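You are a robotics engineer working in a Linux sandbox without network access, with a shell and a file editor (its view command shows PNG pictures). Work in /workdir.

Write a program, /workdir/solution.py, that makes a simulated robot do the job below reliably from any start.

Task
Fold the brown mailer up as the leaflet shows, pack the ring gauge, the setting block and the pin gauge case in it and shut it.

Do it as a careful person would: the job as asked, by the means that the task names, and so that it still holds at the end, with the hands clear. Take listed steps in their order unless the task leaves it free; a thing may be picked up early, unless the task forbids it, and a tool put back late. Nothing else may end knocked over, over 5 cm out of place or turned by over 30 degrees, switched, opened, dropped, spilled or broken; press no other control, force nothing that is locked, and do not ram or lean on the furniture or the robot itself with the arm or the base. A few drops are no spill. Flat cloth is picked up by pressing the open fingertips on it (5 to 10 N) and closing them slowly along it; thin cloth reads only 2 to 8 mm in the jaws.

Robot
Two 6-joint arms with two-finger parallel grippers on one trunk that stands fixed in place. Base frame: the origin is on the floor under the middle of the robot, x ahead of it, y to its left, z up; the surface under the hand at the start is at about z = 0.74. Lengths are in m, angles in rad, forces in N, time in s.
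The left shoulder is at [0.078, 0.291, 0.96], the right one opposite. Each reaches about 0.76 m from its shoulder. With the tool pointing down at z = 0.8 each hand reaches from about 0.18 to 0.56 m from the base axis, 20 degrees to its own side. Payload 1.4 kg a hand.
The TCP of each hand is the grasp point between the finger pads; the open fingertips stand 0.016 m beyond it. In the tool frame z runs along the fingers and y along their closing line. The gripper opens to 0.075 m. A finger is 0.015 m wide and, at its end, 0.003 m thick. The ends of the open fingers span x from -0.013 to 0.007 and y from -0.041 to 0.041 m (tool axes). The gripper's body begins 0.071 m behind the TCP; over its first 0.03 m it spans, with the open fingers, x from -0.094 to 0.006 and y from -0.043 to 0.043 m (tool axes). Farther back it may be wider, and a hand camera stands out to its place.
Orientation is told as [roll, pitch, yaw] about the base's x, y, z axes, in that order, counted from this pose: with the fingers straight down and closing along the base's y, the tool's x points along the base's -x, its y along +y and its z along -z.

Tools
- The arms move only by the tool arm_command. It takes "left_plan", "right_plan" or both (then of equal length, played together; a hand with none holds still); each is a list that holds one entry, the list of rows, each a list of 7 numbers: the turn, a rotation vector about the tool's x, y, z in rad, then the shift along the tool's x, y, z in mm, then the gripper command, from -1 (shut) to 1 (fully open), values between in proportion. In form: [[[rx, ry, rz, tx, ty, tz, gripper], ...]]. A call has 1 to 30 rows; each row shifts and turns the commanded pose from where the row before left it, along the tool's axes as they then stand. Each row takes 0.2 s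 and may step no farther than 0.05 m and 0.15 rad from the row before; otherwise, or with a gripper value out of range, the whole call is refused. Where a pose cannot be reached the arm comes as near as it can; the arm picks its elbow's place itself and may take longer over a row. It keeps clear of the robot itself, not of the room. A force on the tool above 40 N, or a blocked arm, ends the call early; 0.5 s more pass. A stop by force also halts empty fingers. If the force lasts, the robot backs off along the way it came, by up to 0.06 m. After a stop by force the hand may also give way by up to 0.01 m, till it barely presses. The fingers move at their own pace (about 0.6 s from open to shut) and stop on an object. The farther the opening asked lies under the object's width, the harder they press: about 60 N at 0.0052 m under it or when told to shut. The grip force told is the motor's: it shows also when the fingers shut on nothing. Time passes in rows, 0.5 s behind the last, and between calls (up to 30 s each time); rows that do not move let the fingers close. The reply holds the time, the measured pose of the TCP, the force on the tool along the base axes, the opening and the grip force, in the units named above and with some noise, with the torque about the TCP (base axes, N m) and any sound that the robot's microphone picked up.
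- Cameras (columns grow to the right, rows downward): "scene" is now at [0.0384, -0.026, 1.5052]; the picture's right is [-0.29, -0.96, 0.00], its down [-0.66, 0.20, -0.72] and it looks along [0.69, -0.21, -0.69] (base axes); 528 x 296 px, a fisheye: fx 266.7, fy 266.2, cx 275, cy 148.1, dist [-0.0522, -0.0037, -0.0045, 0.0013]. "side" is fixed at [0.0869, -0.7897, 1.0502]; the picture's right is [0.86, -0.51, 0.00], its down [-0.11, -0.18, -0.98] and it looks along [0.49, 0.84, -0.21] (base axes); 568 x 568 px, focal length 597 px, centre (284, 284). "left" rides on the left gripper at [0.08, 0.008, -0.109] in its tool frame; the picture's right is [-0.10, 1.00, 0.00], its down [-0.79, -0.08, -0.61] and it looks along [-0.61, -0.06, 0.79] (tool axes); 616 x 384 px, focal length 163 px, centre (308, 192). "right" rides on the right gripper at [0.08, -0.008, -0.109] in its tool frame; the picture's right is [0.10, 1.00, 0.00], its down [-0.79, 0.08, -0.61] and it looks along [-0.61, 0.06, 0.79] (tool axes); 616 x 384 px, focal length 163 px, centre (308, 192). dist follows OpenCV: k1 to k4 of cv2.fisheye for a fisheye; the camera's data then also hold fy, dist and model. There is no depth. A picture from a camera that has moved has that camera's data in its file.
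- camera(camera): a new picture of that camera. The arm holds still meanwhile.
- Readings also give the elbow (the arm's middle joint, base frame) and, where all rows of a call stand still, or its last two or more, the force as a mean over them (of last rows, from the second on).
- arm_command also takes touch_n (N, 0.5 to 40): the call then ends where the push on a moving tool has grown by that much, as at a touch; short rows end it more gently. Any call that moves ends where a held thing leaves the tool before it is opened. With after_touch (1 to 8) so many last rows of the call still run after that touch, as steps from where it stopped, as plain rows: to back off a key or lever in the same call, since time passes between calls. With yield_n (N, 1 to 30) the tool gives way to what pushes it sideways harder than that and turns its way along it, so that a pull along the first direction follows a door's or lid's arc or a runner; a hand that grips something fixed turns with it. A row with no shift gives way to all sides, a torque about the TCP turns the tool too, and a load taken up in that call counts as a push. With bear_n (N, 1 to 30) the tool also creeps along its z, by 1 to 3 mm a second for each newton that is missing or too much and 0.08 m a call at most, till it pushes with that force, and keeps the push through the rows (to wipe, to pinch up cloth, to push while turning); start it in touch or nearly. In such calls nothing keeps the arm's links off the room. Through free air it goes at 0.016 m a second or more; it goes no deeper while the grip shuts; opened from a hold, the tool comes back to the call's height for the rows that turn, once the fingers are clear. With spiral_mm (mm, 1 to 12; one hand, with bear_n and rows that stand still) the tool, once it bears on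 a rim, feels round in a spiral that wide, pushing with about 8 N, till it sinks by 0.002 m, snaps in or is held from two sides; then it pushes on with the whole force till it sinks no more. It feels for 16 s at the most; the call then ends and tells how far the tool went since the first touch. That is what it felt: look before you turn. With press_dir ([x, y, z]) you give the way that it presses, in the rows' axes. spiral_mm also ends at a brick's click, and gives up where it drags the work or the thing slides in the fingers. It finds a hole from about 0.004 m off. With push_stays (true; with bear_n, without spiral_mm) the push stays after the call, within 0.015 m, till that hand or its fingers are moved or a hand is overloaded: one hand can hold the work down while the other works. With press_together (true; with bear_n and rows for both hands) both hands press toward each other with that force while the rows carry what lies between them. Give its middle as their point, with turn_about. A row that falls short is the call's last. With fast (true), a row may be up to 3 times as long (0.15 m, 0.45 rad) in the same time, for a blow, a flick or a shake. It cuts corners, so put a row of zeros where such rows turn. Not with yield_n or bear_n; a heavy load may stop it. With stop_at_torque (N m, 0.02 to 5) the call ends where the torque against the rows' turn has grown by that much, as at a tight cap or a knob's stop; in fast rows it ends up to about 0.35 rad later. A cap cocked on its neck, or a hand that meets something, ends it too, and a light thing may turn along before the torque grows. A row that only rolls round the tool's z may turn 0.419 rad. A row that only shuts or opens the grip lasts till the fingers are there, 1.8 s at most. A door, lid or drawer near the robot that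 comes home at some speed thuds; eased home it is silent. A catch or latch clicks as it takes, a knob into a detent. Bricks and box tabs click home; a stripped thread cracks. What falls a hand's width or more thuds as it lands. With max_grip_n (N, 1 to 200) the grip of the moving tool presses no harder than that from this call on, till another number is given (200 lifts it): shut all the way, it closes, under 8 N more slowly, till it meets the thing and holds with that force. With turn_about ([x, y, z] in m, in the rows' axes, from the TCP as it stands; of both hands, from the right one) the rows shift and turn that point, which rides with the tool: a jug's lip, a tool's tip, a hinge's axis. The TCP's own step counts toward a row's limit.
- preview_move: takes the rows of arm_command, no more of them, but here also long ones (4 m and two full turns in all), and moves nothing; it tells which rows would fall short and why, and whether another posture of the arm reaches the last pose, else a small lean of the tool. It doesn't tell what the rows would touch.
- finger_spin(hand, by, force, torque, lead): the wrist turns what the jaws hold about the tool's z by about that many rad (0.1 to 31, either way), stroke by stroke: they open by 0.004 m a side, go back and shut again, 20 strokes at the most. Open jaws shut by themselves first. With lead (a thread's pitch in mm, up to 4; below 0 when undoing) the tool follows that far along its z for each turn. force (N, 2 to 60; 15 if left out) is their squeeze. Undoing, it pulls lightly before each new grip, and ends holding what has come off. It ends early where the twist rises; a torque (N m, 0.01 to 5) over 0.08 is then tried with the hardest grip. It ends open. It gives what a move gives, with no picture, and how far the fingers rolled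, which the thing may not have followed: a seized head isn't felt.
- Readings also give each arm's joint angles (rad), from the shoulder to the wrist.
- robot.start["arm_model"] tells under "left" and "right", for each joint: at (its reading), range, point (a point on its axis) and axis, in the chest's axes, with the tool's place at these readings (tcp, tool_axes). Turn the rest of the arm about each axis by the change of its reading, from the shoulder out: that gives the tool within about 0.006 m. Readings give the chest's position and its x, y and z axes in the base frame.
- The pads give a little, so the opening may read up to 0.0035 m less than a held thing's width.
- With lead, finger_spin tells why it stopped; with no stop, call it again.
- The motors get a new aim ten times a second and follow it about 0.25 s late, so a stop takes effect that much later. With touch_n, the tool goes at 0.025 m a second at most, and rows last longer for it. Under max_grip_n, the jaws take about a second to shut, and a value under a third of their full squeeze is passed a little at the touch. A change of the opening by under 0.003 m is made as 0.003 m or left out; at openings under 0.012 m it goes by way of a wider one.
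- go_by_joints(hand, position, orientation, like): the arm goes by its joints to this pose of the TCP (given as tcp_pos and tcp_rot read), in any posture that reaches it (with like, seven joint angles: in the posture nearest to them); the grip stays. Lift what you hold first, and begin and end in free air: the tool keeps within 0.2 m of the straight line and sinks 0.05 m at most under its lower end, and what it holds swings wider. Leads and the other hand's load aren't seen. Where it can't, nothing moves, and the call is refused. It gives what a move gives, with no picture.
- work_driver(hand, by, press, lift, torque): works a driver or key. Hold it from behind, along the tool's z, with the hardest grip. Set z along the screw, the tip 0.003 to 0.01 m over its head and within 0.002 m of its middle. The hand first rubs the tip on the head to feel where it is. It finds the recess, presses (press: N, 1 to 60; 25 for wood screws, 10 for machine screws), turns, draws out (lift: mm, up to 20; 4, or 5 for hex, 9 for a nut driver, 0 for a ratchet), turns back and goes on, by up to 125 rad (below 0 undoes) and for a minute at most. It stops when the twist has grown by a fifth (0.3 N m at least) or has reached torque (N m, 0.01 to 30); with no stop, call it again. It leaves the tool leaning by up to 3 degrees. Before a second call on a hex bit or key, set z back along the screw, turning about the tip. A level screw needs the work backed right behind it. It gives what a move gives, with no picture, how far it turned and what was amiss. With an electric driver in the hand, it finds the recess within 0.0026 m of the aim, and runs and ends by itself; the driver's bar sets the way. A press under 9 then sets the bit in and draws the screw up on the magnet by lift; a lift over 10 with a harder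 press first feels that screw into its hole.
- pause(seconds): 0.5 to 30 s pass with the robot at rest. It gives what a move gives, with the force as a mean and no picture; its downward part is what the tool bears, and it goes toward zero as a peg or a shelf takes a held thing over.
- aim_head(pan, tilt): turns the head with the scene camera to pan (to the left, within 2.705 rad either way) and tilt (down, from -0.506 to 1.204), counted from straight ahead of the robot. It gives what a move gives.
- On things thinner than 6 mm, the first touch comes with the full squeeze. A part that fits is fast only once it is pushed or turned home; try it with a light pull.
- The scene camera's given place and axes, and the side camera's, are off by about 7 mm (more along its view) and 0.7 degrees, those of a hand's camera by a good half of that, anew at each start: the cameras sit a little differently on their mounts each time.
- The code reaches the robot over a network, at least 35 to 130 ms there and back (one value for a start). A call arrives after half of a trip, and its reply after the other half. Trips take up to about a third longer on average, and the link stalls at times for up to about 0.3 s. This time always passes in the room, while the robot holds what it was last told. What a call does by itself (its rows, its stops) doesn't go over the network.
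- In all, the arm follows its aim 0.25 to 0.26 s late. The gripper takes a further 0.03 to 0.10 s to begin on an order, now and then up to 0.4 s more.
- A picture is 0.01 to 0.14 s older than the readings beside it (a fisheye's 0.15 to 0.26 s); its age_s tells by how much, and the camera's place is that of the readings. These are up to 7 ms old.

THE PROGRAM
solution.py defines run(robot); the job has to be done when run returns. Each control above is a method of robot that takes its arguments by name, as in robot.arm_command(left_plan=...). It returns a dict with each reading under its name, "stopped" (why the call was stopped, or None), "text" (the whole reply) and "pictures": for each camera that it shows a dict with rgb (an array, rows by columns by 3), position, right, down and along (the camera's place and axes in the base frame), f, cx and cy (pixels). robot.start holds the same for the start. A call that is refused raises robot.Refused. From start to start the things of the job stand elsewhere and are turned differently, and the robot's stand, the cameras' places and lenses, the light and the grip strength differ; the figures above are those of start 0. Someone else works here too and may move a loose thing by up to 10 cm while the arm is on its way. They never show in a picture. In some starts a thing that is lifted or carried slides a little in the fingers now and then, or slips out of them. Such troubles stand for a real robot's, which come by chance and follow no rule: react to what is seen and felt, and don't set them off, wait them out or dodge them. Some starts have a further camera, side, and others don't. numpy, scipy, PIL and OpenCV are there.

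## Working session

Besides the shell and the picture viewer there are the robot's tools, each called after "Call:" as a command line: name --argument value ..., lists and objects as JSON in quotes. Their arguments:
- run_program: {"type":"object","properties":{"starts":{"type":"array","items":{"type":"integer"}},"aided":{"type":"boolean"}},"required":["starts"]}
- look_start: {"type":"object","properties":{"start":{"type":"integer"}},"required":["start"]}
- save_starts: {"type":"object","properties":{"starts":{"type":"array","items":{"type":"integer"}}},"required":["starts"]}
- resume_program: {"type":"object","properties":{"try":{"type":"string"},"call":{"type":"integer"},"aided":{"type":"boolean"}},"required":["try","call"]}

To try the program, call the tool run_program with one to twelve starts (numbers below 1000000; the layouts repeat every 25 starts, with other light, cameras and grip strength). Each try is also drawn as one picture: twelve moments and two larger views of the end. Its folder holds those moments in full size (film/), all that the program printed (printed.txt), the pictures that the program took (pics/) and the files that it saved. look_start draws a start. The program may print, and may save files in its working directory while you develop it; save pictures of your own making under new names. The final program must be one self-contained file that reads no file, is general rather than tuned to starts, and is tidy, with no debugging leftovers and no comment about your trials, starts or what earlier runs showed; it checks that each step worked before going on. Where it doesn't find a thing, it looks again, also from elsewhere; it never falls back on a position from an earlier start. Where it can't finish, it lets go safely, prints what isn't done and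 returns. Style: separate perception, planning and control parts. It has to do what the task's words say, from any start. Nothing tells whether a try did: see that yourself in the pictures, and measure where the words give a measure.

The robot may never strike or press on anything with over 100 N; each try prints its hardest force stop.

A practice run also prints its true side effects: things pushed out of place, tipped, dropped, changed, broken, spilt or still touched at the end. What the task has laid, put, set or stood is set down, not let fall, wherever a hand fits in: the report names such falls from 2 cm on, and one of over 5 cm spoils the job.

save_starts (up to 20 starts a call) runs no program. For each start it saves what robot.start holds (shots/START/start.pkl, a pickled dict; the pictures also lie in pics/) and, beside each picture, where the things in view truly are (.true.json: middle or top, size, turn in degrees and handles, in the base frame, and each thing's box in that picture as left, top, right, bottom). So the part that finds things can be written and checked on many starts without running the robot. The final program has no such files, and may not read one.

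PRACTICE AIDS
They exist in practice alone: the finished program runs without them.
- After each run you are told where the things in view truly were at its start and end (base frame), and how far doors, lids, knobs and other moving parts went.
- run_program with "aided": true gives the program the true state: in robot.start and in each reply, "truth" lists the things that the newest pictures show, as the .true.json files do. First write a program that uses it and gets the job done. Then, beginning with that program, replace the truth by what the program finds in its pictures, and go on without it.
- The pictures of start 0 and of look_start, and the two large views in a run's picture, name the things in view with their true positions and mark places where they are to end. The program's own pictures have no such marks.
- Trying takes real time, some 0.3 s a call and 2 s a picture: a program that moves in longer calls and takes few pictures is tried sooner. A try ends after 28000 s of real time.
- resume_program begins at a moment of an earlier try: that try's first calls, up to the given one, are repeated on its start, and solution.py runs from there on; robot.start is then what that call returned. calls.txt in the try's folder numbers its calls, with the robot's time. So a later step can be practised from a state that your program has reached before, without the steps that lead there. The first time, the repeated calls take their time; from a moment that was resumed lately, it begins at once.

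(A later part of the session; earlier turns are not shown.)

```bash
cd /workdir; cat src/c_see.py src/c_see2.py src/c_see3.py
```

```text
# ----------------------------------------------------------------------------------------------------------------
# Perception: pictures
# ----------------------------------------------------------------------------------------------------------------

TABLE_TINT = vec(-0.255, -0.215)        # log(red / green) and log(green / blue), counted from those of the card
GREY_TINT = vec(-0.18, -0.245)


class Picture:
    """One picture, with its camera's lens and pose in the table frame and the robot's readings."""

    def __init__(self, camera, data, reply):
        self.camera, self.reply = camera, reply
        self.told = self.frame = Frame(to_table(data['position']), np.c_[data['right'], data['down'], data['along']])
        self.focal, self.centre = vec(data['f'], data.get('fy', data['f'])), vec(data['cx'], data['cy']) - 0.5
        self.fisheye = np.array(data['dist']) if data.get('model') == 'fisheye' else None
        logs = np.log(cv2.GaussianBlur(np.asarray(data['rgb'], np.float32), (0, 0), 0.6) + 4)
        self.light = logs.mean(2)
        self.tint = logs[..., :2] - logs[..., 1:]
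        self.robot = [(flat_frame(0, 0, 0), BEAM)]

    def card_tint(self):
        red, blue = np.moveaxis(self.tint, -1, 0)
        brown = (red > 0.07) & (red < 0.28) & (blue > 0.18) & (blue < 0.42) & (self.light > 4.2)
        if brown.sum() < 500:
            raise Trouble(f'the {self.camera} camera shows no brown card')
        return np.median(self.tint[brown], 0)

    def brownness(self):
        """1 on card and 0 on the table or anything grey."""
        return 1 - self.tint.sum(2) / TABLE_TINT.sum()

    def bend(self, angle):
        return angle * np.polyval([*self.fisheye[::-1], 1], angle ** 2)

    def project(self, points, frame=None):
        local = (frame or self.frame).local(points)
        if self.fisheye is None:
            return self.centre + self.focal * local[..., :2] / np.maximum(local[..., 2:], 1)
        off = np.linalg.norm(local[..., :2], axis=-1, keepdims=True) + 1e-9
        return self.centre + self.focal * local[..., :2] / off * self.bend(np.arctan2(off, local[..., 2:]))

    def rays(self, pixels):
        flat = (pixels - self.centre) / self.focal
        if self.fisheye is not None:
            off, angles = np.linalg.norm(flat, axis=-1, keepdims=True) + 1e-9, np.linspace(0, 1.4, 281)
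            flat = flat / off * np.tan(np.interp(off, self.bend(angles), angles))
        rays = np.concatenate([flat, np.ones_like(flat[..., :1])], -1) @ self.frame.R.T
        return rays / np.linalg.norm(rays, axis=-1, keepdims=True)

    def nearness(self, frame, solid, rays):
        """One over the distance at which rays (3 by n) meet a solid; 0 where they miss it."""
        room = -(solid.planes[:, :3] @ frame.local(self.frame.p) + solid.planes[:, 3]) + 1e-6
        limits = (solid.planes[:, :3] @ frame.R.T / room[:, None]).astype(np.float32)
        enter = (limits[room < 0] @ rays).min(0, initial=1)
        return enter * (enter > (limits[room > 0] @ rays).max(0, initial=0))

    def robot_nearness(self, rays):
        return np.max([self.nearness(frame, solid, rays) for frame, solid in self.robot], 0)

    def shows(self, points):
        """Which points lie in the picture and not behind the robot."""
        offsets = points.reshape(-1, 3) - self.frame.p
        pixels = self.project(points.reshape(-1, 3))
        inside = ((pixels > 2) & (pixels < np.array(self.light.shape[::-1]) - 3)).all(1)
        rays = offsets / np.linalg.norm(offsets, axis=1, keepdims=True)
        clear = self.robot_nearness(rays.T.astype(np.float32)) == 0
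        return (inside & clear & (offsets @ self.frame.R[:, 2] > 20)).reshape(points.shape[:-1])

    def sample(self, image, pixels):
        return map_coordinates(image, [pixels[..., 1], pixels[..., 0]], order=1, mode='nearest')

    def from_above(self, points):
        """Tint, brightness and visibility at a grid of points."""
        pixels = self.project(points)
        tint = np.stack([self.sample(self.tint[..., k], pixels) for k in (0, 1)], -1)
        return tint, self.sample(self.light, pixels), self.shows(points)


def table_grid(x0, x1, y0, y1, spacing, z=0):
    return np.stack(np.broadcast_arrays(np.arange(x0, x1, spacing)[:, None], np.arange(y0, y1, spacing), float(z)), -1)


def best_match(evidence, grid, template, yaws, allowed=True):
    """Slides a template, a function of points in its own frame, over a map; gives the best score and pose."""
    spacing = grid[1, 0, 0] - grid[0, 0, 0]
    found = []
    for yaw in yaws:
        scores = cv2.filter2D(evidence.astype(np.float32), -1, template(yaw, spacing), borderType=cv2.BORDER_CONSTANT)
        scores *= allowed
        found.append((scores.max(), *grid[np.unravel_index(scores.argmax(), scores.shape)][:2], yaw))
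    return max(found)[0], vec(*max(found)[1:])


def footprint(distance, reach, rim=0):
    """A template that averages over a shape, less the average over a rim around it."""
    def template(yaw, spacing):
        half = spacing * int(reach / spacing)
        outside = distance(table_grid(-half, half + 1, -half, half + 1, spacing, HINGE_Z) @ turn(2, yaw))
        inner, border = outside <= 0, (outside > spacing) & (outside < spacing + rim)
        return (inner / inner.sum() - border / max(border.sum(), 1)).astype(np.float32)
    return template


# ----------------------------------------------------------------------------------------------------------------
# Perception: the flat blank, and the calibration of cameras and arms against it
# ----------------------------------------------------------------------------------------------------------------

def find_blank(picture):
    """The rough pose of the flat blank, or None."""
    grid = table_grid(0, 950, -700, 700, 6)
    tint, _, shown = picture.from_above(grid)
    evidence = shown * np.clip(1 - np.linalg.norm(tint, axis=-1) / 0.16, -1, 1)
    score, pose = best_match(evidence, grid, footprint(blank_distance, 345), np.arange(-90, 91, 3))
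    return flat_frame(*pose) if score > 0.3 else None


def outline_offsets(picture, points, outward, reach):
    """Seeks the card's edge across the expected outline. Gives the pixels found, the search directions, and which
    of them are real edges."""
    pixels = picture.project(points)
    along = picture.project(points + np.cross(outward, [0, 0, 1])) - pixels
    across = along[:, ::-1] * [1, -1] / (np.linalg.norm(along, axis=1, keepdims=True) + 1e-9)
    across *= np.sign(((picture.project(points + outward) - pixels) * across).sum(1, keepdims=True))
    steps = np.arange(-reach - 2, reach + 2.1, 0.5)
    brown = picture.sample(picture.brownness().clip(0, 1.1), pixels[:, None] + across[:, None] * steps[:, None])
    drop = brown[:, :-6] - brown[:, 6:]
    peak, rows = drop.argmax(1).clip(1, drop.shape[1] - 2), np.arange(len(drop))
    a, b, c = (drop[rows, peak + k] for k in (-1, 0, 1))
    offset = steps[peak + 3] + 0.5 * np.clip(0.5 * (a - c) / (a - 2 * b + c - 1e-9), -1, 1)
    return pixels + across * offset[:, None], across, (b > 0.4) & (b >= np.maximum(a, c))


def camera_from_blank(picture, blank, pivot, doubt):
    """Fits the camera's pose to the outline of the flat blank. The camera is moved with the frame pivot, by about
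    doubt (six numbers). Gives that frame's pose on the blank and its covariance, or None."""
    points, outward, mount = blank.point(OUTLINE), OUTWARD @ blank.R.T, pivot.inverse().then(picture.frame)
    shown = picture.shows(points) & picture.shows(points + 8 * outward)
    points, outward, change = points[shown], outward[shown], np.zeros(6)
    for reach in (24, 18, 12, 8, 5, 3, 3) if picture.camera in SIDE else (8, 5, 3, 2, 2):
        pixels, across, real = outline_offsets(picture, points, outward, reach)
        if real.sum() < 40:
            return None

        def misses(change):
            seen = picture.project(points[real], pivot.then(nudge(change)).then(mount))
            return np.r_[((seen - pixels[real]) * across[real]).sum(1), change / doubt]
        fit = least_squares(misses, change, loss='cauchy', f_scale=max(0.5, reach / 5), x_scale=doubt)
        change = fit.x
        picture.frame = pivot.then(nudge(change)).then(mount)
    if (np.abs(fit.fun[:-6]) < 1).sum() < 0.45 * len(points):
        return None
    return blank.inverse().then(pivot).then(nudge(change)), 4 * np.linalg.inv(fit.jac.T @ fit.jac)


class Calibration:
    """What the readings miss: offsets of the joints, and how each camera sits on its mount."""

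    JOINT_SAG, JOINT_DOUBT = vec(0, -0.7, 0.8, -0.6, 0.3, 0), vec(0.6, 1.2, 1.9, 2.9, 1.7, 2.3)
    MOUNT_DOUBT, HEAD_DOUBT = vec(2.6, 2.6, 4, 0.35, 0.35, 0.35), vec(5, 5, 9, 0.45, 0.45, 0.45)
    PLAY = np.diag(vec(1.5, 1.5, 1.5, 0.4, 0.4, 0.4) ** 2)

    def __init__(self):
        self.offsets = {hand: self.JOINT_SAG for hand in SIDE}
        self.mounts = {camera: np.zeros(6) for camera in (*SIDE, 'scene')}
        self.tints = {}
        self.sights = []

    def carrier(self, picture):
        """The frame that the camera rides on: the hand's TCP, or the head camera's told pose."""
        camera = picture.camera
        if camera not in SIDE:
            return picture.told
        return forward(camera, read_joints(picture.reply, camera) + self.offsets[camera])

    def correct(self, picture):
        """Gives the picture its true camera pose and the robot's outline."""
        camera, reply = picture.camera, picture.reply
        mount = (read_tcp(reply, camera) if camera in SIDE else picture.told).inverse().then(picture.told)
        picture.frame = self.carrier(picture).then(nudge(self.mounts[camera])).then(mount)
        for hand in SIDE:
            q = read_joints(reply, hand) + self.offsets[hand]
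            picture.robot += robot_solids(hand, q, 1000 * reply[hand + '_width'], hand != camera)
        if camera not in self.tints:
            self.tints[camera] = picture.card_tint()
        picture.tint -= self.tints[camera]
        return picture

    def learn(self, picture, blank):
        """Takes in one picture of the flat blank, and gives the blank's pose as all pictures so far tell it."""
        pivot = self.carrier(picture).then(nudge(self.mounts[picture.camera]))
        in_hand = picture.camera in SIDE
        sight = camera_from_blank(picture, blank, pivot, vec(15, 15, 15, 4, 4, 4) if in_hand else self.HEAD_DOUBT * 2)
        if sight is None:
            return blank
        weights = np.linalg.inv(np.linalg.cholesky(sight[1] + self.PLAY * (1 if in_hand else 1e-4)))
        self.sights.append((picture, sight[0], weights))
        usual = np.r_[self.JOINT_SAG, self.JOINT_SAG, np.zeros(18)]
        doubts = np.r_[self.JOINT_DOUBT, self.JOINT_DOUBT, self.MOUNT_DOUBT, self.MOUNT_DOUBT, self.HEAD_DOUBT]

        def misses(values):
            self.offsets = dict(zip(self.offsets, values[:12].reshape(2, 6)))
            self.mounts = dict(zip(self.mounts, values[12:30].reshape(3, 6)))
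            found = [(values[:30] - usual) / doubts]
            for picture, seen, weights in self.sights:
                told = self.carrier(picture).then(nudge(self.mounts[picture.camera]))
                error = flat_frame(*values[30:]).then(seen).inverse().then(told)
                found.append(weights @ np.r_[error.p, np.degrees(cv2.Rodrigues(error.R)[0].ravel())])
            return np.concatenate(found)
        guess = np.concatenate([*self.offsets.values(), *self.mounts.values(), flat_pose(blank)])
        values = least_squares(misses, guess, loss='soft_l1', f_scale=1.5, ftol=1e-4).x
        misses(values)
        return flat_frame(*values[30:])


# ----------------------------------------------------------------------------------------------------------------
# Perception: the bench and the gauges
# ----------------------------------------------------------------------------------------------------------------

Bench = namedtuple('Bench', 'near far right left')      # the free part of the table, up to the leaflet


def find_bench(picture, blank):
    grid = table_grid(100, 1000, -850, 750, 4)
    tint, _, shown = picture.from_above(grid)
    green = (cv2.GaussianBlur(tint, (0, 0), 1.5) - GREY_TINT) @ (TABLE_TINT - GREY_TINT) / 0.0065
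    card = blank_distance(blank.local(grid)) < 10
    free = cv2.morphologyEx((shown & (green > 0.6) | card).astype(np.uint8), cv2.MORPH_OPEN, np.ones((3, 3)))
    labels = cv2.connectedComponents(free)[1]
    free = labels == np.median(labels[card])
    x, y = (np.ma.array(grid[..., k], mask=~free) for k in (0, 1))
    return Bench(np.median(x.min(0).compressed()), np.percentile(x.max(0).compressed(), 15),
                 np.percentile(y.min(1).compressed(), 40), np.percentile(y.max(1).compressed(), 60))


class Window:
    """A grid of a picture's pixels around some points, against which drawn solids are scored: by the evidence of
    the pixels that they cover, and by the contrast along their outlines."""

    def __init__(self, picture, points, stride, evidence):
        self.picture, size = picture, np.array(picture.light.shape[::-1])
        pixels = picture.project(points)
        low = np.clip(pixels.min(0), 0, size - 8 * stride).astype(int)
        high = np.clip(pixels.max(0), low + 8 * stride, size).astype(int)
        pixels = np.stack(np.meshgrid(*(np.arange(a, b, stride) for a, b in zip(low, high))), -1)
        self.shape = pixels.shape[:2]
        self.rays = np.ascontiguousarray(picture.rays(pixels).reshape(-1, 3).T, np.float32)
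        clear = (picture.robot_nearness(self.rays) == 0).reshape(self.shape)
        at = pixels[..., 1], pixels[..., 0]
        self.evidence = (clear * evidence(picture.tint[at], picture.light[at])).ravel()
        self.clear = clear.ravel()
        self.contrast = []
        for dx, dy in ((1, 0), (0, 1)):
            slope = np.abs(cv2.Sobel(picture.light, cv2.CV_32F, dx, dy)) / 8
            slope = cv2.dilate(slope, np.ones((1 + dy * (stride - 1), 1 + dx * (stride - 1)), np.uint8))
            both = np.s_[:self.shape[0] - dy, :self.shape[1] - dx], np.s_[dy:, dx:]
            slope = picture.sample(slope, (pixels[both[0]] + pixels[both[1]]) / 2)
            self.contrast.append(clear[both[0]] * clear[both[1]] * (2 * np.tanh(slope / 0.05) - 0.7))

    def draw(self, parts, under=None):
        """Adds solids to a drawing, which holds the nearness and the number of the part that each ray meets."""
        nearness, labels = under or (np.zeros(self.rays.shape[1], np.float32), np.zeros(self.rays.shape[1], np.int8))
        for label, (frame, solid) in enumerate(parts, labels.max() + 1):
            new = self.picture.nearness(frame, solid, self.rays)
            labels, nearness = np.where(new > nearness, np.int8(label), labels), np.maximum(new, nearness)
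        return nearness, labels

    def score(self, drawing):
        labels = drawing[1].reshape(self.shape)
        outlines = labels[:, 1:] != labels[:, :-1], labels[1:] != labels[:-1]
        return self.evidence @ (drawing[1] > 0) + sum(c[on].sum() for c, on in zip(self.contrast, outlines))


def climb(score, values, steps, halvings):
    """Raises a score by changing one value at a time, in ever smaller steps."""
    best = score(values)
    for size in 0.5 ** np.arange(halvings):
        for step in np.tile(np.diag(steps)[np.array(steps) > 0] * size, (2, 1)):
            for sign in (1, -1):
                before = best
                while (trial := score(values + sign * step)) > best:
                    values, best = values + sign * step, trial
                if best > before:
                    break
    return values


def gauge_evidence(name, tint, shade):
    """How much a colour, and a brightness counted from its surroundings, speak for a gauge: from 0 to 1."""
    redness = tint @ [0.645, -0.765]                    # 0 on card and on the table, 0.07 on grey
    red = np.clip((redness - 0.08) / 0.12, 0, 1)
    if name == 'pin gauge case':
        return red
    if name == 'setting block':
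        return np.clip(-shade / 0.7, 0, 1) * (1 - red)
    return np.clip(np.maximum(redness / 0.05, np.minimum(np.abs(shade), 0.4)), 0, 1) * (1 - red)


def find_gauge(picture, name, area, least=0.4, floor=0):
    """The frame of a gauge that lies within an area (x0, x1, y0, y1), or None."""
    gauge = GAUGES[name]
    grid = table_grid(area[0] - 40, area[1] + 40, area[2] - 40, area[3] + 40, 4, floor + 0.7 * GAUGE_HEIGHT)
    tint, light, shown = picture.from_above(grid)
    around = cv2.medianBlur((np.where(shown, light, np.median(light)) * 40).astype(np.uint8), 41) / 40
    within = (grid[..., :2] >= [area[0], area[2]]).all(-1) & (grid[..., :2] <= [area[1], area[3]]).all(-1)
    evidence = gauge_evidence(name, tint, light - around) * shown
    yaws = np.arange(0, 180, 15) if gauge.length > gauge.width else [0]
    score, pose = best_match(evidence, grid, footprint(gauge.solid.distance, 72, 16), yaws, within)
    if score < least:
        return None

    def placed(pose):
        return Frame(vec(*pose[:2], floor), turn(2, pose[2]))
    window = Window(picture, placed(pose).point(HALO), 1,
                    lambda tint, light: gauge_evidence(name, tint, light - np.median(light)) - 0.45)
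    pose = climb(lambda pose: window.score(window.draw([(placed(pose), gauge.solid)])), pose, [4, 4, 8 * (len(yaws) > 1)], 4)
    covered = window.draw([(placed(pose), gauge.solid)])[1] > 0
    return placed(pose) if covered.any() and window.clear[covered].mean() > 0.6 else None


# ----------------------------------------------------------------------------------------------------------------
# Perception: the mailer's pose and folds
# ----------------------------------------------------------------------------------------------------------------

def branch(name):
    """A panel and all that hang on it."""
    return [name] + [part for child in FLAT if PANELS[child].parent == name for part in branch(child)]


def card_evidence(tint, light):
    return 0.5 * np.clip(1 - 2 * tint.sum(-1) / TABLE_TINT.sum(), -1, 1)


def track_mailer(pictures, box, angles, loose):
    """Fits the box frame and the folds to pictures, beginning with what is expected. loose gives the range of each
    fold that may be far from its expected angle."""
    space = box.point(Solid.prism(rectangle(-170, 350, -290, 290), 0, 280).corners)
    windows = [Window(picture, space, 4 if picture.camera in SIDE else 1, card_evidence) for picture in pictures]
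    angles = dict(angles)

    def parts(names, box, angles):
        frames = panel_frames(box, angles)
        return [(frames[name], PANELS[name].solid) for name in names]

    def fit_fold(name, tries):
        moving = branch(name)
        rest = [window.draw(parts([n for n in PANELS if n not in moving], box, angles)) for window in windows]

        def score(angle):
            placed = parts(moving, box, {**angles, name: angle})
            return sum(window.score(window.draw(placed, under)) for window, under in zip(windows, rest))
        angles[name] = climb(lambda angle: score(angle[0]), vec(max(tries, key=score)), [2], 2)[0]

    def pose_score(pose):
        placed = parts(PANELS, flat_frame(*pose), angles)
        return windows[0].score(windows[0].draw(placed))
    for wide in (True, False):
        for name, (low, high) in loose.items():
            fit_fold(name, np.arange(low, high + 1, 3.0) if wide else [angles[name]])
        box = flat_frame(*climb(pose_score, flat_pose(box), vec(4, 4, 1.6) / (1 if wide else 2), 3))
    return box, angles
```

```bash
cd /workdir; cat src/d_plan.py src/d_plan2.py
```

```text
# ----------------------------------------------------------------------------------------------------------------
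# Planning: strokes in the box frame. All are told for the left hand; the right hand plays them mirrored.
# ----------------------------------------------------------------------------------------------------------------

UP, NO_FORCE, MIRROR = vec(0, 0, 1), vec(0, 0, 0), vec(1, -1, 1)
OPEN = 75.0
PAD = 7                 # half the width of a fingertip
HINGE_X, WALL_Y, WALL_HEIGHT, LID_LENGTH = 61.5, 100, 74.5, 119


class Way(namedtuple('Way', 'tip R width force', defaults=(0.0, NO_FORCE))):
    """A waypoint: the point between the fingertips, the tool's axes, the opening and the force to press with."""

    def shifted(self, *shift):
        return self._replace(tip=self.tip + shift)

    def pressing(self, *force):
        return self._replace(force=vec(*force))

    def opened(self, width):
        return self._replace(width=float(width))

    def out_of(self, frame):
        """The same waypoint, given in a frame, told in that frame's parent."""
        return Way(frame.point(self.tip), frame.R @ self.R, self.width, frame.R @ self.force)

    def for_hand(self, hand):
        flip = MIRROR if hand == 'right' else np.ones(3)
        return Way(self.tip * flip, self.R * np.outer(flip, flip), self.width, self.force * flip)

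    def toward(self, other, part):
        spin = Rotation.from_matrix(self.R.T @ other.R).as_rotvec()
        return Way(self.tip + (other.tip - self.tip) * part, self.R @ Rotation.from_rotvec(spin * part).as_matrix(),
                   self.width + (other.width - self.width) * part, self.force + (other.force - self.force) * part)

    def joints(self, hand):
        return inverse(hand, Frame(self.tip - self.R @ FINGERTIP, self.R))


# step: mm a row. grip: the most that the jaws may press. stray: how far from its aim the tip may end.
Stroke = namedtuple('Stroke', 'step ways grip stray', defaults=(None, None))


def attitude(camera, out, back):
    """Tool axes. camera: where the hand's camera stands (180 toward the robot, 90 toward the hand's own side);
    out and back: how far the hand leans to its own side and toward the robot."""
    return turn(0, -out) @ turn(1, -back) @ turn(2, camera - 180) @ TOOL_DOWN


def way(tip, lean, width=0, force=NO_FORCE):
    return Way(vec(*tip), attitude(*lean), float(width), vec(*force))


def sweep(first, last, step):
    return np.linspace(first, last, int(np.ceil(abs(last - first) / step)) + 1)


PARK = way((370, 345, 265), (180, -12, 15))                 # in the table frame: out of the head camera's view
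LOOK_OUT = way((340, 250, 220), (180, 0, 20), OPEN)         # in the table frame: a second place to look from
STANDBY = way((0, 240, 120), (110, 28, 8), 70)
CALIBRATION_WAYS = [way(tip, lean, OPEN) for tip, lean in (
    ((20, 170, 110), (180, 0, 0)), ((50, 60, 90), (180, 10, 30)), ((60, 180, 100), (180, 55, 12)),
    ((0, 60, 100), (235, 30, 15)), ((10, 40, 80), (140, 15, 25)), ((-40, 110, 90), (90, 10, 10)),
    ((10, 190, 110), (90, 42, 0)), ((70, 180, 100), (72, 45, 22)), ((70, 130, 130), (100, 65, 8)))]


def work_places(bench):
    """Where the blank has to lie to raise its lid, to raise its front, and for all the rest: clear of the leaflet,
    the table's edge, the wall and the robot's own beam."""
    y = min(0, bench.left - 500)
    work = max(375, bench.near + 80)
    return [flat_frame(x, y, 0) for x in (min(work, bench.far - 335), max(work, bench.near + 155), work)]


# --- holding and dragging the flat parts

def touch_down(x, y, lean, width, force):
    """The waypoint with the lowest corner of the fingertips on flat card."""
    axes = attitude(*lean)
    return Way(vec(x, y, CARD + PAD * abs(axes[2, 0]) + (width / 2 + 3) * abs(axes[2, 1])), axes, width, vec(*force))


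HOLDS = {'lid': touch_down(190, 5, (160, 35, 30), 0, (0, -3, -12)),
         'base against the back': touch_down(0, -10, (90, 30, 4), 0, (0, 0, -16)),
         'base against the front': touch_down(5, 0, (125, 40, -10), 0, (-3, 0, -16)),
         'side': touch_down(-10, 187, (90, 41, 0), 65, (0, 0, -16))}
DRAG_HOLD = touch_down(20, 135, (80, 20, 0), 0, (0, 0, -4))


def plan_hold(hold):
    free = hold.pressing(0, 0, 0)
    return [Stroke(30, [free.shifted(0, 0, z) for z in (100, 42, 5)]), Stroke(10, [hold.pressing(0, 0, hold.force[2]), hold])]


def plan_release(hold):
    free = hold.pressing(0, 0, 0)
    return [Stroke(15, [free.shifted(0, 0, z) for z in (0, 8, 50)]), Stroke(30, [free.shifted(0, 0, 100), STANDBY])]


def drag_ways(box, goal):
    """Table-frame waypoints of both hands from one pose of the blank to another. The hands do not turn with it."""
    frames = [flat_frame(*pose) for pose in np.linspace(flat_pose(box), flat_pose(goal), 5)]
    holds = {hand: DRAG_HOLD.for_hand(hand) for hand in SIDE}
    return {hand: [hold._replace(tip=frame.point(hold.tip)) for frame in frames] for hand, hold in holds.items()}


# --- lifting a flap off the table by its cut edge, with the inner face of one open finger

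def edge_way(hinge, outward, angle, radius, lean, width, lift=0, inward=0, down=0, deep=0):
    """lift, inward and down are forces; deep is how far the fingertip reaches past the edge."""
    radial, normal = outward * cos(angle) + UP * sin(angle), UP * cos(angle) - outward * sin(angle)
    axes = attitude(*lean)
    to_middle = -axes[:, 1] * np.sign(axes[:, 1] @ outward)
    tip = hinge + radius * radial + to_middle * width / 2 + axes[:, 2] * deep + UP * PAD * abs(axes[2, 0])
    return Way(tip, axes, width, normal * lift - radial * inward - UP * down)


def plan_catch(edge, angle, length, down, inward):
    """Brings the finger to the edge of a flap: along the table if the flap lies on it."""
    down *= angle < 3
    beside = edge(angle, length + 8)
    slide = [edge(angle, length + 8 * (1 - k), down=down * (0.7 + 0.3 * k), inward=inward * k) for k in sweep(0, 1, 0.125)]
    return [Stroke(30, [beside.shifted(0, 0, 60), beside.shifted(0, 0, 8)]),
            Stroke(5, [beside] + slide + slide[-1:] * 2 + [edge(angle, length, down=down / 2, inward=inward)])]


def plan_wing_lift(angle):
    """Bends the lid's wing up, so that fingers can slide under the lid."""
    def edge(angle, radius=65.5, **forces):
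        return edge_way(vec(203, 92, 0), vec(0, 1, 0), angle, radius, (180, 7 + 0.3 * angle, 20), 70, **forces)

    def rise(first, last):
        return [edge(a, inward=ramp(a, 20, 8, 50, 5.6), lift=ramp(a, 0, 0, 14, 2.5)) for a in sweep(first, last, 5)]
    off = edge(25, 76)
    return [Stroke(30, [way((150, 190, 100), (180, 7, 20), 70)]), *plan_catch(edge, angle, 65.5, 6, 8),
            Stroke(8, rise(angle, 30), stray=22), Stroke(8, rise(30, 58)),
            Stroke(8, [edge(40, inward=4, lift=1), edge(25, inward=1), off, off.shifted(0, 0, 15), off.shifted(0, 0, 50)]),
            Stroke(30, [STANDBY])]


def front_edge(angle, radius=73, y=35, width=40, **more):
    lean = (90, 5, ramp(angle, 0, 14, 45, 24, 90, 15, 136, 10, 160, 0))
    return edge_way(vec(-HINGE_X, y, 0), vec(-1, 0, 0), angle, radius, lean, width, **more)


ABOVE_FRONT = way((-100, 150, 125), (90, 15, 7), 50)


def plan_front_lift(angle):
    def rise(first, last):
        return [front_edge(a, y=ramp(a, 60, 35, 80, 45), inward=ramp(a, 30, 9, 55, 5, 80, 0),
                           lift=ramp(a, 0, 0, 14, 3.5, 30, 3.5, 70, 4.5), deep=ramp(a, 35, 0, 70, 12))
                for a in sweep(first, last, 5)]
    back_down = [front_edge(a, r, y=45, deep=12) for a, r in ((70, 73), (55, 73), (40, 73), (38, 80), (45, 115))]
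    return [Stroke(30, [ABOVE_FRONT]), *plan_catch(front_edge, angle, 73, 6, 9), Stroke(8, rise(angle, 30), stray=22),
            Stroke(6, rise(30, 85)), Stroke(10, back_down), Stroke(30, [ABOVE_FRONT, STANDBY])]


def plan_front_crease(angle):
    """Folds the front wall far over, since card springs about halfway back."""
    def push(a, force):
        return front_edge(a, ramp(a, 75, 73, 105, 58), ramp(a, 40, 45, 75, 20), ramp(a, 80, 40, 130, 50),
                          lift=force, deep=ramp(a, 75, 13, 105, 0))
    start = min(angle, 60) - 5
    return [Stroke(30, [ABOVE_FRONT, push(start, 0).shifted(-8, 0, 50)]), Stroke(12, [push(start, 0).shifted(-8, 0, 0)]),
            Stroke(8, [push(a, ramp(a, start, 0, 80, 4)) for a in sweep(start, 134, 7)]), Stroke(4, [push(150, 19)] * 4),
            Stroke(10, [push(a, ramp(a, 70, 0, 136, 4)) for a in sweep(134, 55, 8)]),
            Stroke(30, [push(55, 0).shifted(-5, 0, 50), ABOVE_FRONT, STANDBY])]


def plan_curl(angle):
    """Bends the inner side wall up, so that fingers can slide under it."""
    def edge(angle, radius=75, **forces):
        return edge_way(vec(-12, 179, 0), vec(0, 1, 0), angle, radius, (180, ramp(angle, 0, 8, 50, 23, 84, 20), 22), 45, **forces)
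    rise = [edge(a, inward=ramp(a, 25, 7, 50, 5, 84, 3), lift=ramp(a, 0, 0, 20, 2.2)) for a in sweep(angle, 84, 4)]
    return [*plan_catch(edge, angle, 75, 2.5, 9), Stroke(8, rise),
            Stroke(8, [edge(67, inward=2, lift=1), edge(50, inward=1), edge(34), edge(34, 95)]), Stroke(30, [STANDBY.shifted(0, 40, 0)])]


# --- the back wall and the lid, pushed from behind

def behind_back(angle, radius, y, lean, force=0):
    radial, normal = vec(cos(angle), 0, sin(angle)), vec(-sin(angle), 0, cos(angle))
    tip = vec(HINGE_X, y, HINGE_Z) + radius * radial - ramp(angle, 0, 1.4, 60, 4, 120, 3, 180, 1.4) * normal
    return way(tip, lean, 0, force * normal)


def plan_back_lift():
    """Slides shut fingers under the raised wing and the lid, and lifts them with the back wall."""
    def push(a, force):
        return behind_back(a, ramp(a, 0, 140, 90, 135), 70, (180, ramp(a, 10, 58, 25, 66, 100, 60), ramp(a, 0, 10, 60, 5, 90, 0)), force)
    lean = (180, 54, 10)
    return [Stroke(30, [way((190, 200, 80), (180, 40, 15)), way((200, 185, 30), lean)]),
            Stroke(10, [way((200, 175, 7), lean), way((200, 122, 7), lean)]),
            Stroke(7, [way((200, 102, 13), (180, 56, 10), 0, (0, -1, 1)), way((199, 82, 22), (180, 58, 10), 0, (0, -1, 1))]),
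            Stroke(10, [push(a, 2) for a in sweep(15, 95, 5)]), Stroke(15, [push(a, 0) for a in sweep(85, 35, 10)]),
            Stroke(30, [push(35, 0).shifted(0, 140, 0), way((100, 260, 130), (170, 45, 10)), STANDBY])]


def plan_back_crease(angle, fully):
    """Pushes the lid over toward the front; fully, it slides down to the back wall and presses that over too."""
    def push(a, force=0):
        lean = (180, ramp(a, 55, 63, 120, 58, 150, 45), ramp(a, 0, 10, 60, 5, 90, 0))
        return behind_back(a, ramp(a, 55, 137, 95, 165), ramp(a, 55, 70, 95, 30), lean, force)
    start = min(angle, 75) - 12
    aside = [way((100, 260, 130), (170, 45, 10)), push(start)._replace(tip=push(start).tip * [1, 0, 1] + [0, 205, 0])]
    strokes = [Stroke(30, aside), Stroke(15, [push(start)]),
               Stroke(10, [push(a, ramp(a, 50, 0, 100, 1.5)) for a in sweep(start, 125, 5)])]
    if fully:
        slide = [behind_back(130, 155, 20, (145, 48, 0), 1.5), behind_back(133, 120, 20, (110, 36, 0), 2),
                 behind_back(134, 85, 20, (100, 30, -3), 3), behind_back(134, 57, 20, (95, 28, -5), 4)]
        strokes += [Stroke(10, slide), Stroke(4, [behind_back(148, 57, 20, (95, 28, -5), 20)] * 4),
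                    Stroke(8, [behind_back(138, 57, 20, (95, 28, -5), 3)]), Stroke(15, slide[::-1])]
    end = push(65 if fully else 50)
    return strokes + [Stroke(18, [push(a) for a in sweep(125, 65 if fully else 50, 10)]),
                      Stroke(30, [end.shifted(0, 145, 0), aside[0], STANDBY])]


def plan_back_upright():
    def push(a, y=132, force=0):
        return behind_back(a, 140, y, (180, 50, 0), force)
    return [Stroke(30, [way((70, 250, 90), (175, 50, 15)), push(45, 210), push(45)]),
            Stroke(8, [push(60), push(75), push(95, force=1)]), Stroke(5, [push(72)]),
            Stroke(30, [push(70, 210), way((70, 250, 130), (160, 45, 10)), STANDBY])]


def plan_front_upright():
    def at(x, z, force=0):
        return way((x, 60, z), (95, 22, 8), 0, (force, 0, 0))
    return [Stroke(30, [way((-80, 170, 120), (95, 25, 8)), at(-112, 95), at(-112, 52)]),
            Stroke(6, [at(-85, 54, 0.5), at(-62, 56, 1.5)]), Stroke(4, [at(-86, 56)]), Stroke(30, [at(-92, 110), STANDBY])]


def plan_lid_push(y, z, x):
    """Bends the upright lid, or its wing, backward."""
    def at(x, y, force=0):
        return way((x, y, z), (180, 10, 58), 0, (force, 0, 0))
    return [Stroke(30, [at(0, 190), at(20, y)]), Stroke(8, [at(x, y, 3)]), Stroke(10, [at(30, y)]), Stroke(30, [at(0, 190), STANDBY])]


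# --- the ears

def plan_ear(end):
    """Folds the front (end -1) or back (end 1) ear in, right over to its wall."""
    def lean(a):
        if end < 0:
            return (ramp(a, 0, 253, 45, 240, 90, 240, 135, 100, 180, 90), ramp(a, 0, 36, 60, 42, 135, 45, 180, 32),
                    ramp(a, 0, 7, 40, 16, 90, 16, 112, 24, 135, 0, 180, -18))
        return (ramp(a, 90, 195, 135, 62), ramp(a, 40, 58, 60, 54, 150, 50),
                ramp(a, 0, 30, 30, 34, 90, 34, 110, 38, 135, 24, 150, 22, 180, 28))

    def push(a, force=0, radius=44, gap=0, height=22, least_lean=0):
        wall = ramp(a, 60, 80, 150, 72)
        up, inward = vec(end * cos(wall), 0, sin(wall)), vec(-end * sin(wall), 0, cos(wall))
        radial, normal = vec(0, cos(a), 0) + sin(a) * inward, vec(0, -sin(a), 0) + cos(a) * inward
        tip = vec(end * HINGE_X, WALL_Y, HINGE_Z) + height * up + radius * radial - (6 + gap) * normal
        return way(tip, lean(max(a, least_lean)), 0, force * normal)
    beside = push(0, radius=95, gap=26)
    turn_round = way((-20, 245, 100), (200, 38, 15)) if end < 0 else way((70, 265, 100), (185, 48, 22))
    back_out = [push(a, ramp(a, 100, 0, 178, 1), least_lean=140) for a in sweep(170, 60, 7.5)]
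    return [Stroke(30, [turn_round, beside.shifted(0, 15, 25), beside]), Stroke(15, [push(0, gap=26)]),
            Stroke(7, [push(a, 2) for a in sweep(0, 178, 7.5)]), Stroke(6, back_out),
            Stroke(20, [push(50, radius=90, height=30, least_lean=140)]), Stroke(30, [way((0, 230, 70), (100, 48, 8)), STANDBY])]


def over_ears(x, z, width, down=0):
    return way((x, 98, z), (180, 0, 28), width, (0, 0, -down))


def plan_ear_clamp():
    """Takes both ears of one side between the fingers and presses them down, which stands both end walls upright."""
    return [Stroke(30, [way((-25, 200, 120), (180, 5, 25), 40), over_ears(-30, 110, 40), over_ears(-5, 80, 40)]),
            Stroke(12, [over_ears(3, 24, 40)]), Stroke(4, [over_ears(3, 24, 12)]), Stroke(3, [over_ears(3, 24, 0)] * 6, grip=6),
            Stroke(3, [over_ears(3, 14, 0, 3), over_ears(3, 10, 0, 8), over_ears(3, 10, 0, 12)]),
            Stroke(3, [over_ears(3, 10, 0, 12)] * 4, grip=200)]


def plan_wall_clamp():
    def at(z, width, down=0):
        return way((5, WALL_Y, z), (180, 0, 24), width, (0, 0, -down))
    return [Stroke(30, [way((-25, 200, 120), (180, 5, 25), 40), at(110, 40).shifted(-25, 0, 0)]),
            Stroke(10, [at(70, 40), at(30, 40), at(26, 20)]), Stroke(4, [at(26, 0)] * 3 + [at(26, 0, 12)])]


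def plan_unclamp(clamp):
    free = clamp.pressing(0, 0, 0)
    return [Stroke(5, [free, free.opened(34).shifted(0, 0, 2)], grip=200), Stroke(10, [over_ears(-5, 45, 34), over_ears(-20, 105, 34)]),
            Stroke(30, [way((-25, 200, 120), (180, 5, 25), 40), STANDBY])]


# --- the side walls

def plan_roll():
    """Raises the curled side wall and rolls its inner half over the ears."""
    def outer_finger(y, z, out, back, width, force=(0, 0)):
        return way((-2, y + cos(out) * width / 2, z - sin(out) * width / 2), (180, out, back), width, (0, *force))

    def rise(a):
        slope, reach = a + ramp(a, 0, 36, 20, 45), ramp(a, 70, 30, 90, 42)
        y = 103.3 + 78 * cos(a) + reach * cos(slope) + 4 * sin(slope)
        z = HINGE_Z + 78 * sin(a) + reach * sin(slope) - 4 * cos(slope)
        return outer_finger(y, z, ramp(a, 15, 48, 70, 15), ramp(a, 0, 10, 50, 22), ramp(a, 35, 0, 75, 72),
                            (-1.2 * sin(slope), 1.2 * cos(slope)))

    def over(a):
        return outer_finger(WALL_Y - 52 * sin(a) + 4 * cos(a), 76 + 52 * cos(a) + 2 * sin(a), ramp(a, 30, 15, 90, 3), 22, 72,
                            (-3 * cos(a), -3 * sin(a)))

    def pinch(width, z=18):
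        return way((10, min(WALL_Y, 105 - width / 2), z), (180, 0, 24), width)
    return [Stroke(30, [outer_finger(285, 60, 30, 0, 0), outer_finger(268, 18, 48, 0, 0)]), Stroke(15, [outer_finger(230, 16, 48, 0, 0)]),
            Stroke(10, [rise(a) for a in sweep(5, 90, 5)]), Stroke(8, [over(a) for a in sweep(60, 130, 10)]),
            Stroke(5, [pinch(72, 34).shifted(0, 24, 0), pinch(72, 20).shifted(0, 15, 0)]),
            Stroke(3, [pinch(width) for width in (56, 56, 40, 40, 30, 30, 20, 20, 12, 12, 0, 0, 0, 0)]),
            Stroke(4, [way((12, 104, 21), (180, 0, 25), 30)])]


RIDGE_CONTACT = vec(6, 0, -62)      # where the root of the fingers meets the wall's ridge, in the tool frame


def on_ridge(z, width, down=0):
    return way((38, 110, z), (180, -4, 36), width, (0, 0, -down))


def plan_ridge_press():
    """Presses on the ridge while the fingers pinch the wall lightly, so that its tabs find their slots."""
    return [Stroke(4, [on_ridge(28, 36)]), Stroke(3, [on_ridge(19, 36), on_ridge(17, 36, 12), on_ridge(17, 36, 12)]),
            Stroke(3, [on_ridge(17, 0, 12)] * 8, grip=8)]


def plan_ridge_release():
    return [Stroke(4, [on_ridge(17, 40, 10), on_ridge(30, 40)], grip=200), Stroke(10, [over_ears(5, 60, 40), over_ears(-20, 105, 40)]),
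            Stroke(30, [way((-25, 200, 120), (180, 5, 25), 40), STANDBY])]


# --- the lid

def lid_frame(lid):
    """z runs up the lid, x out of its outer face."""
    return Frame(vec(HINGE_X, 0, WALL_HEIGHT), turn(1, -lid))


def tuck_frame(lid, tuck):
    return lid_frame(lid).then(Frame(vec(0, 0, LID_LENGTH), turn(1, -tuck)))


def bearing(way, down):
    return way._replace(force=way.force - down * UP)


def tuck_clamp_way(lid, width, y=58):
    return way((0, y, 32), (90, 52, 0), width).out_of(tuck_frame(lid, 16))


def beside_tuck(lid, y):
    return tuck_clamp_way(lid, 60, y).shifted(12, 0, 0.3 * (y - 58))


def plan_tuck_clamp(lid):
    shut = tuck_clamp_way(lid, 0)
    return [Stroke(30, [way((40, 260, 220), (120, 40, 15), 60), beside_tuck(lid, 130)]), Stroke(12, [beside_tuck(lid, 58)]),
            Stroke(4, [shut, shut, bearing(shut, 10)])]


def plan_tuck_unclamp(lid):
    return [Stroke(8, [tuck_clamp_way(lid, 0), tuck_clamp_way(lid, 30)]), Stroke(15, [beside_tuck(lid, 130), beside_tuck(lid, 190)])]


def wing_way(lid, a, force=0, radius=None, gap=0):
    """One finger pushes the wing from behind; the other then passes behind the lid, and both pinch wing and lid."""
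    radius = radius or ramp(a, 60, 44, 130, 32)
    x = -radius * sin(a) + ramp(a, 0, 5 + gap, 60, 3, 90, 0, 130, -2)
    y = 92 + radius * cos(a) + ramp(a, 0, 0, 60, 3, 90, 1.4, 180, 0)
    width = ramp(a, 0, 24, 60, 54, 100, 52, 125, 42) if a < 125 else (a < 178) * max(ramp(a, 125, 12, 160, 1.4) - x, 0)
    lean = (90, ramp(y, 60, 74, 150, 66), ramp(y, 100, 0, 140, 3, 200, 12))
    return way((x + width / 2, y, 38), lean, width, (-cos(a) * force, -sin(a) * force, 0)).out_of(lid_frame(lid))


def plan_wing_approach(lid):
    return [Stroke(30, [way((60, 280, 150), (120, 40, 15), 30), wing_way(lid, 0, radius=100, gap=20), wing_way(lid, 0, gap=20)]),
            Stroke(8, [wing_way(lid, 0)])]


def wing_fold_ways(lid):
    return [wing_way(lid, a, ramp(a, 0, 0, 15, 4, 110, 4.5, 140, 0)) for a in sweep(7.5, 180, 7.5)] + [wing_way(lid, 180)] * 3


def plan_wing_release(lid):
    return [Stroke(4, [wing_way(lid, 180)]), Stroke(8, [wing_way(lid, a) for a in sweep(172.5, 60, 7.5)] + [wing_way(lid, 50, radius=100)]),
            Stroke(30, [way((20, 280, 160), (120, 35, 10), 60), STANDBY])]


def astride(point, tilt, width, force):
    """A hand that comes from the side, with its closing line tilted in the box's x-z plane and centred on a point."""
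    return way((0, 0, PAD * sin(35)), (90, 35, 0), width).out_of(Frame(point, turn(1, -tilt))).pressing(*force)


def tuck_way(lid, tuck, tilt, width=None, gap=0, reach=44, clear=0, fold=0, pull=0, close=0):
    """One finger on the outside of the tuck flap, the other behind the lid. fold presses on the flap, pull along the
    lid and close on it."""
    flap, top = tuck_frame(lid, tuck), lid_frame(lid)
    if width is None:
        width = min((HINGE_Z + reach * sin(tuck) - HINGE_Z * cos(tuck)) / cos(lid - tilt) + gap, OPEN)
    middle = flap.point([HINGE_Z + clear, 0, reach]) + vec(cos(tilt), 0, sin(tilt)) * width / 2
    return astride(middle, tilt, width, -fold * flap.R[:, 0] - pull * top.R[:, 2] - close * top.R[:, 0])


def plan_tuck_fold(lid):
    above = tuck_way(lid, 0, 22, 10, reach=95, clear=25).shifted(0, 60, 0)
    fold = [tuck_way(lid, a, ramp(a, 0, 22, 110, 8), ramp(a, 0, 10, 60, 56), reach=ramp(a, 0, 50, 50, 44),
                     clear=ramp(a, 0, 12, 40, 4, 80, 1, 100, 0), fold=ramp(a, 0, 0, 15, 4.5)) for a in sweep(0, 110, 5)]
    return [Stroke(30, [way((40, 230, 240), (90, 40, 20), 20), above, tuck_way(lid, 0, 22, 10, reach=52, clear=25)]), Stroke(6, fold)]


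def plan_shut(lid):
    """Swings the lid down with the tuck flap pinched to it, lets the flap in behind the front wall and presses."""
    def swing(a, squeeze=0):
        held = tuck_way(a, ramp(a, 0, 110, 20, 116), ramp(a, lid, 8, 10, 0, 30, 2, 66, 32), gap=ramp(a, lid, 12, 15, 0),
                        pull=ramp(a, 0, 3, 35, 0.5), close=ramp(a, 15, 0, 40, 1))
        return held.opened(held.width - squeeze)

    def press(a, tilt, width, force):
        top = lid_frame(a)
        middle = top.point([HINGE_Z, 0, LID_LENGTH - 45]) - vec(cos(tilt), 0, sin(tilt)) * width / 2
        return astride(middle, tilt, width, -force * top.R[:, 0])
    home = [press(a, ramp(a, 70, 25, 90, 15), OPEN, ramp(a, 70, 3, 90, 8)) for a in sweep(74, 90, 4)]
    return [Stroke(5, [swing(a) for a in sweep(lid, 38, 4)[1:]]), Stroke(2, [swing(38, 9)] * 6, grip=12),
            Stroke(4, [swing(a, 9) for a in sweep(38, 66, 3)]), Stroke(3, [press(67, 30, 55, 2)]),
            Stroke(4, [press(70, 25, OPEN, 3)] + home + [press(90, 15, OPEN, 10)] * 2, grip=200),
            Stroke(8, [press(a, 15, OPEN, 0) for a in (90, 75, 50)]), Stroke(30, [way((0, 250, 170), (110, 25, 10), OPEN), STANDBY])]


# ----------------------------------------------------------------------------------------------------------------
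# Planning: taking, moving and packing the gauges, in the table frame
# ----------------------------------------------------------------------------------------------------------------

PACKING_LEAN = 24       # the lean at which the hand fits into the open box
SLOTS = {'setting block': -4, 'ring gauge': 47, 'pin gauge case': -50}

# way is the waypoint at the gauge, with open jaws; shift is how far from its middle the gauge is taken.
Grasp = namedtuple('Grasp', 'hand way lean shift')


def grasp_way(name, place, heading, lean, shift=0):
    axes = turn(2, heading) @ attitude(180, 0, lean)
    tip = vec(*place[:2], 4 + PAD * abs(sin(lean))) - shift * vec(cos(heading), sin(heading), 0)
    return Way(tip, axes, min(GAUGES[name].width + 30, OPEN))


def hover(way, distance):
    return way.shifted(*(distance * (UP - way.R[:, 2]) / 2))


class Surroundings(namedtuple('Surroundings', 'bench box angles gauges')):
    """What the hands have to keep clear of."""

    def room(self, hand, way):
        """How far a waypoint is from the arm's limits and from obstacles, in degrees or mm."""
        q, margin = way.joints(hand)
        if margin < 0:
            return margin
        corners = [frame.point(solid.corners) for frame, solid in robot_solids(hand, q, way.width, True)]
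        points = np.vstack([(c[:, None] + c).reshape(-1, 3) / 2 for c in corners[:5]] + corners[6:])
        high = points[points[:, 2] > 25]
        frames = panel_frames(self.box, self.angles)
        mailer = min(panel.solid.distance(frames[name].local(high)).min() for name, panel in PANELS.items())
        board = np.maximum((self.bench.far - points[:, 0]) * cos(30) + points[:, 2] * sin(30),
                           np.abs(points[:, 1] - self.bench.left + 600) - 225)
        return min(margin, BEAM.distance(points).min() + 5, mailer, board.min() + 10, self.bench.left + 15 - points[:, 1].max())

    def finger_room(self, name, way):
        fingers = way.tip + np.outer([-1, 1], way.R[:, 1]) * (way.width / 2 + 2)
        return min([GAUGES[other].solid.distance(frame.local(fingers * [1, 1, 0] + 8 * UP)).min() + 3
                    for other, frame in self.gauges.items() if other != name] + [99])

    def grasp(self, name, leans):
        """The best way to take a gauge with one of these leans, or None."""
        gauge, frame = GAUGES[name], self.gauges[name]
        long = gauge.length > gauge.width
        headings = flat_pose(frame)[2] + np.arange(0, 360, 180 if long else 20)
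        options = []
        for hand, heading, lean, shift in product(SIDE, headings, leans, {0, long * (len(leans) > 1) * 0.3 * gauge.length}):
            way = grasp_way(name, frame.p, heading, lean, shift)
            if way.joints(hand)[1] > 3:
                room = min(self.room(hand, way), self.room(hand, hover(way, 60)), self.finger_room(name, way))
                cost = abs(lean - 12) / 10 + shift / 5 + (1 - cos(heading)) * 2 + 10 * (SIDE[hand] * self.box.local(frame.p)[1] < 0)
                options.append((min(room, 20) - cost, room, Grasp(hand, way, lean, shift)))
        options = [option for option in options if option[1] > 4]
        return max(options, key=lambda option: option[0])[2] if options else None

    def parking_way(self, name, grasp, in_the_way):
        """Where to set a held gauge down so that it is out of the way and easy to take again."""
        bench, hand = self.bench, grasp.hand
        places = table_grid(max(bench.near + 70, 330), bench.far - 50, bench.right + 100, bench.left - 70, 20).reshape(-1, 3)
        free = ~in_the_way(name, places, 20) & (SIDE[hand] * self.box.local(places)[:, 1] > 0)
        for other, frame in self.gauges.items():
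            free &= (other == name) | (np.linalg.norm(places - frame.p, axis=1) > 100)
        places = places[free]
        for place in places[np.argsort(np.linalg.norm(places - self.gauges[name].p, axis=1))]:
            heading = atan2(*(place - shoulder(hand))[1::-1])
            ways = [grasp_way(name, place, heading, lean, grasp.shift) for lean in (grasp.lean, PACKING_LEAN)]
            if all(self.room(hand, hover(way, distance)) > 12 for way in ways for distance in (0, 60)):
                return ways[0]
        raise Trouble(f'there is no free place for the {name}')


def folding_space(box, places):
    """A test for places on the table that the blank or the hands pass while the mailer is folded."""
    first, _, last = places
    path = [flat_frame(*pose) for pose in np.linspace(flat_pose(box), flat_pose(first), 5)]
    zones = [(first, rectangle(140, 290, 0, 260)), (last, rectangle(-140, 140, -305, 305))]
    zones += [(frame, rectangle(-65, 65, -260, 260)) for frame in places]

    def in_the_way(name, points, margin=0):
        distances = [blank_distance(frame.local(points)) for frame in path]
        distances += [Solid.prism(zone, -999, 999).distance(frame.local(points)) for frame, zone in zones]
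        return np.min(distances, 0) < GAUGES[name].length / 2 + 8 + margin
    return in_the_way


def slot_way(name, box):
    """The waypoint at which a held gauge lies in its place in the box."""
    y = SLOTS[name]
    return way((0, y, 4 + PAD * sin(PACKING_LEAN) + CARD), (180, -y / 8, PACKING_LEAN), GAUGES[name].width - 10).out_of(box)
```

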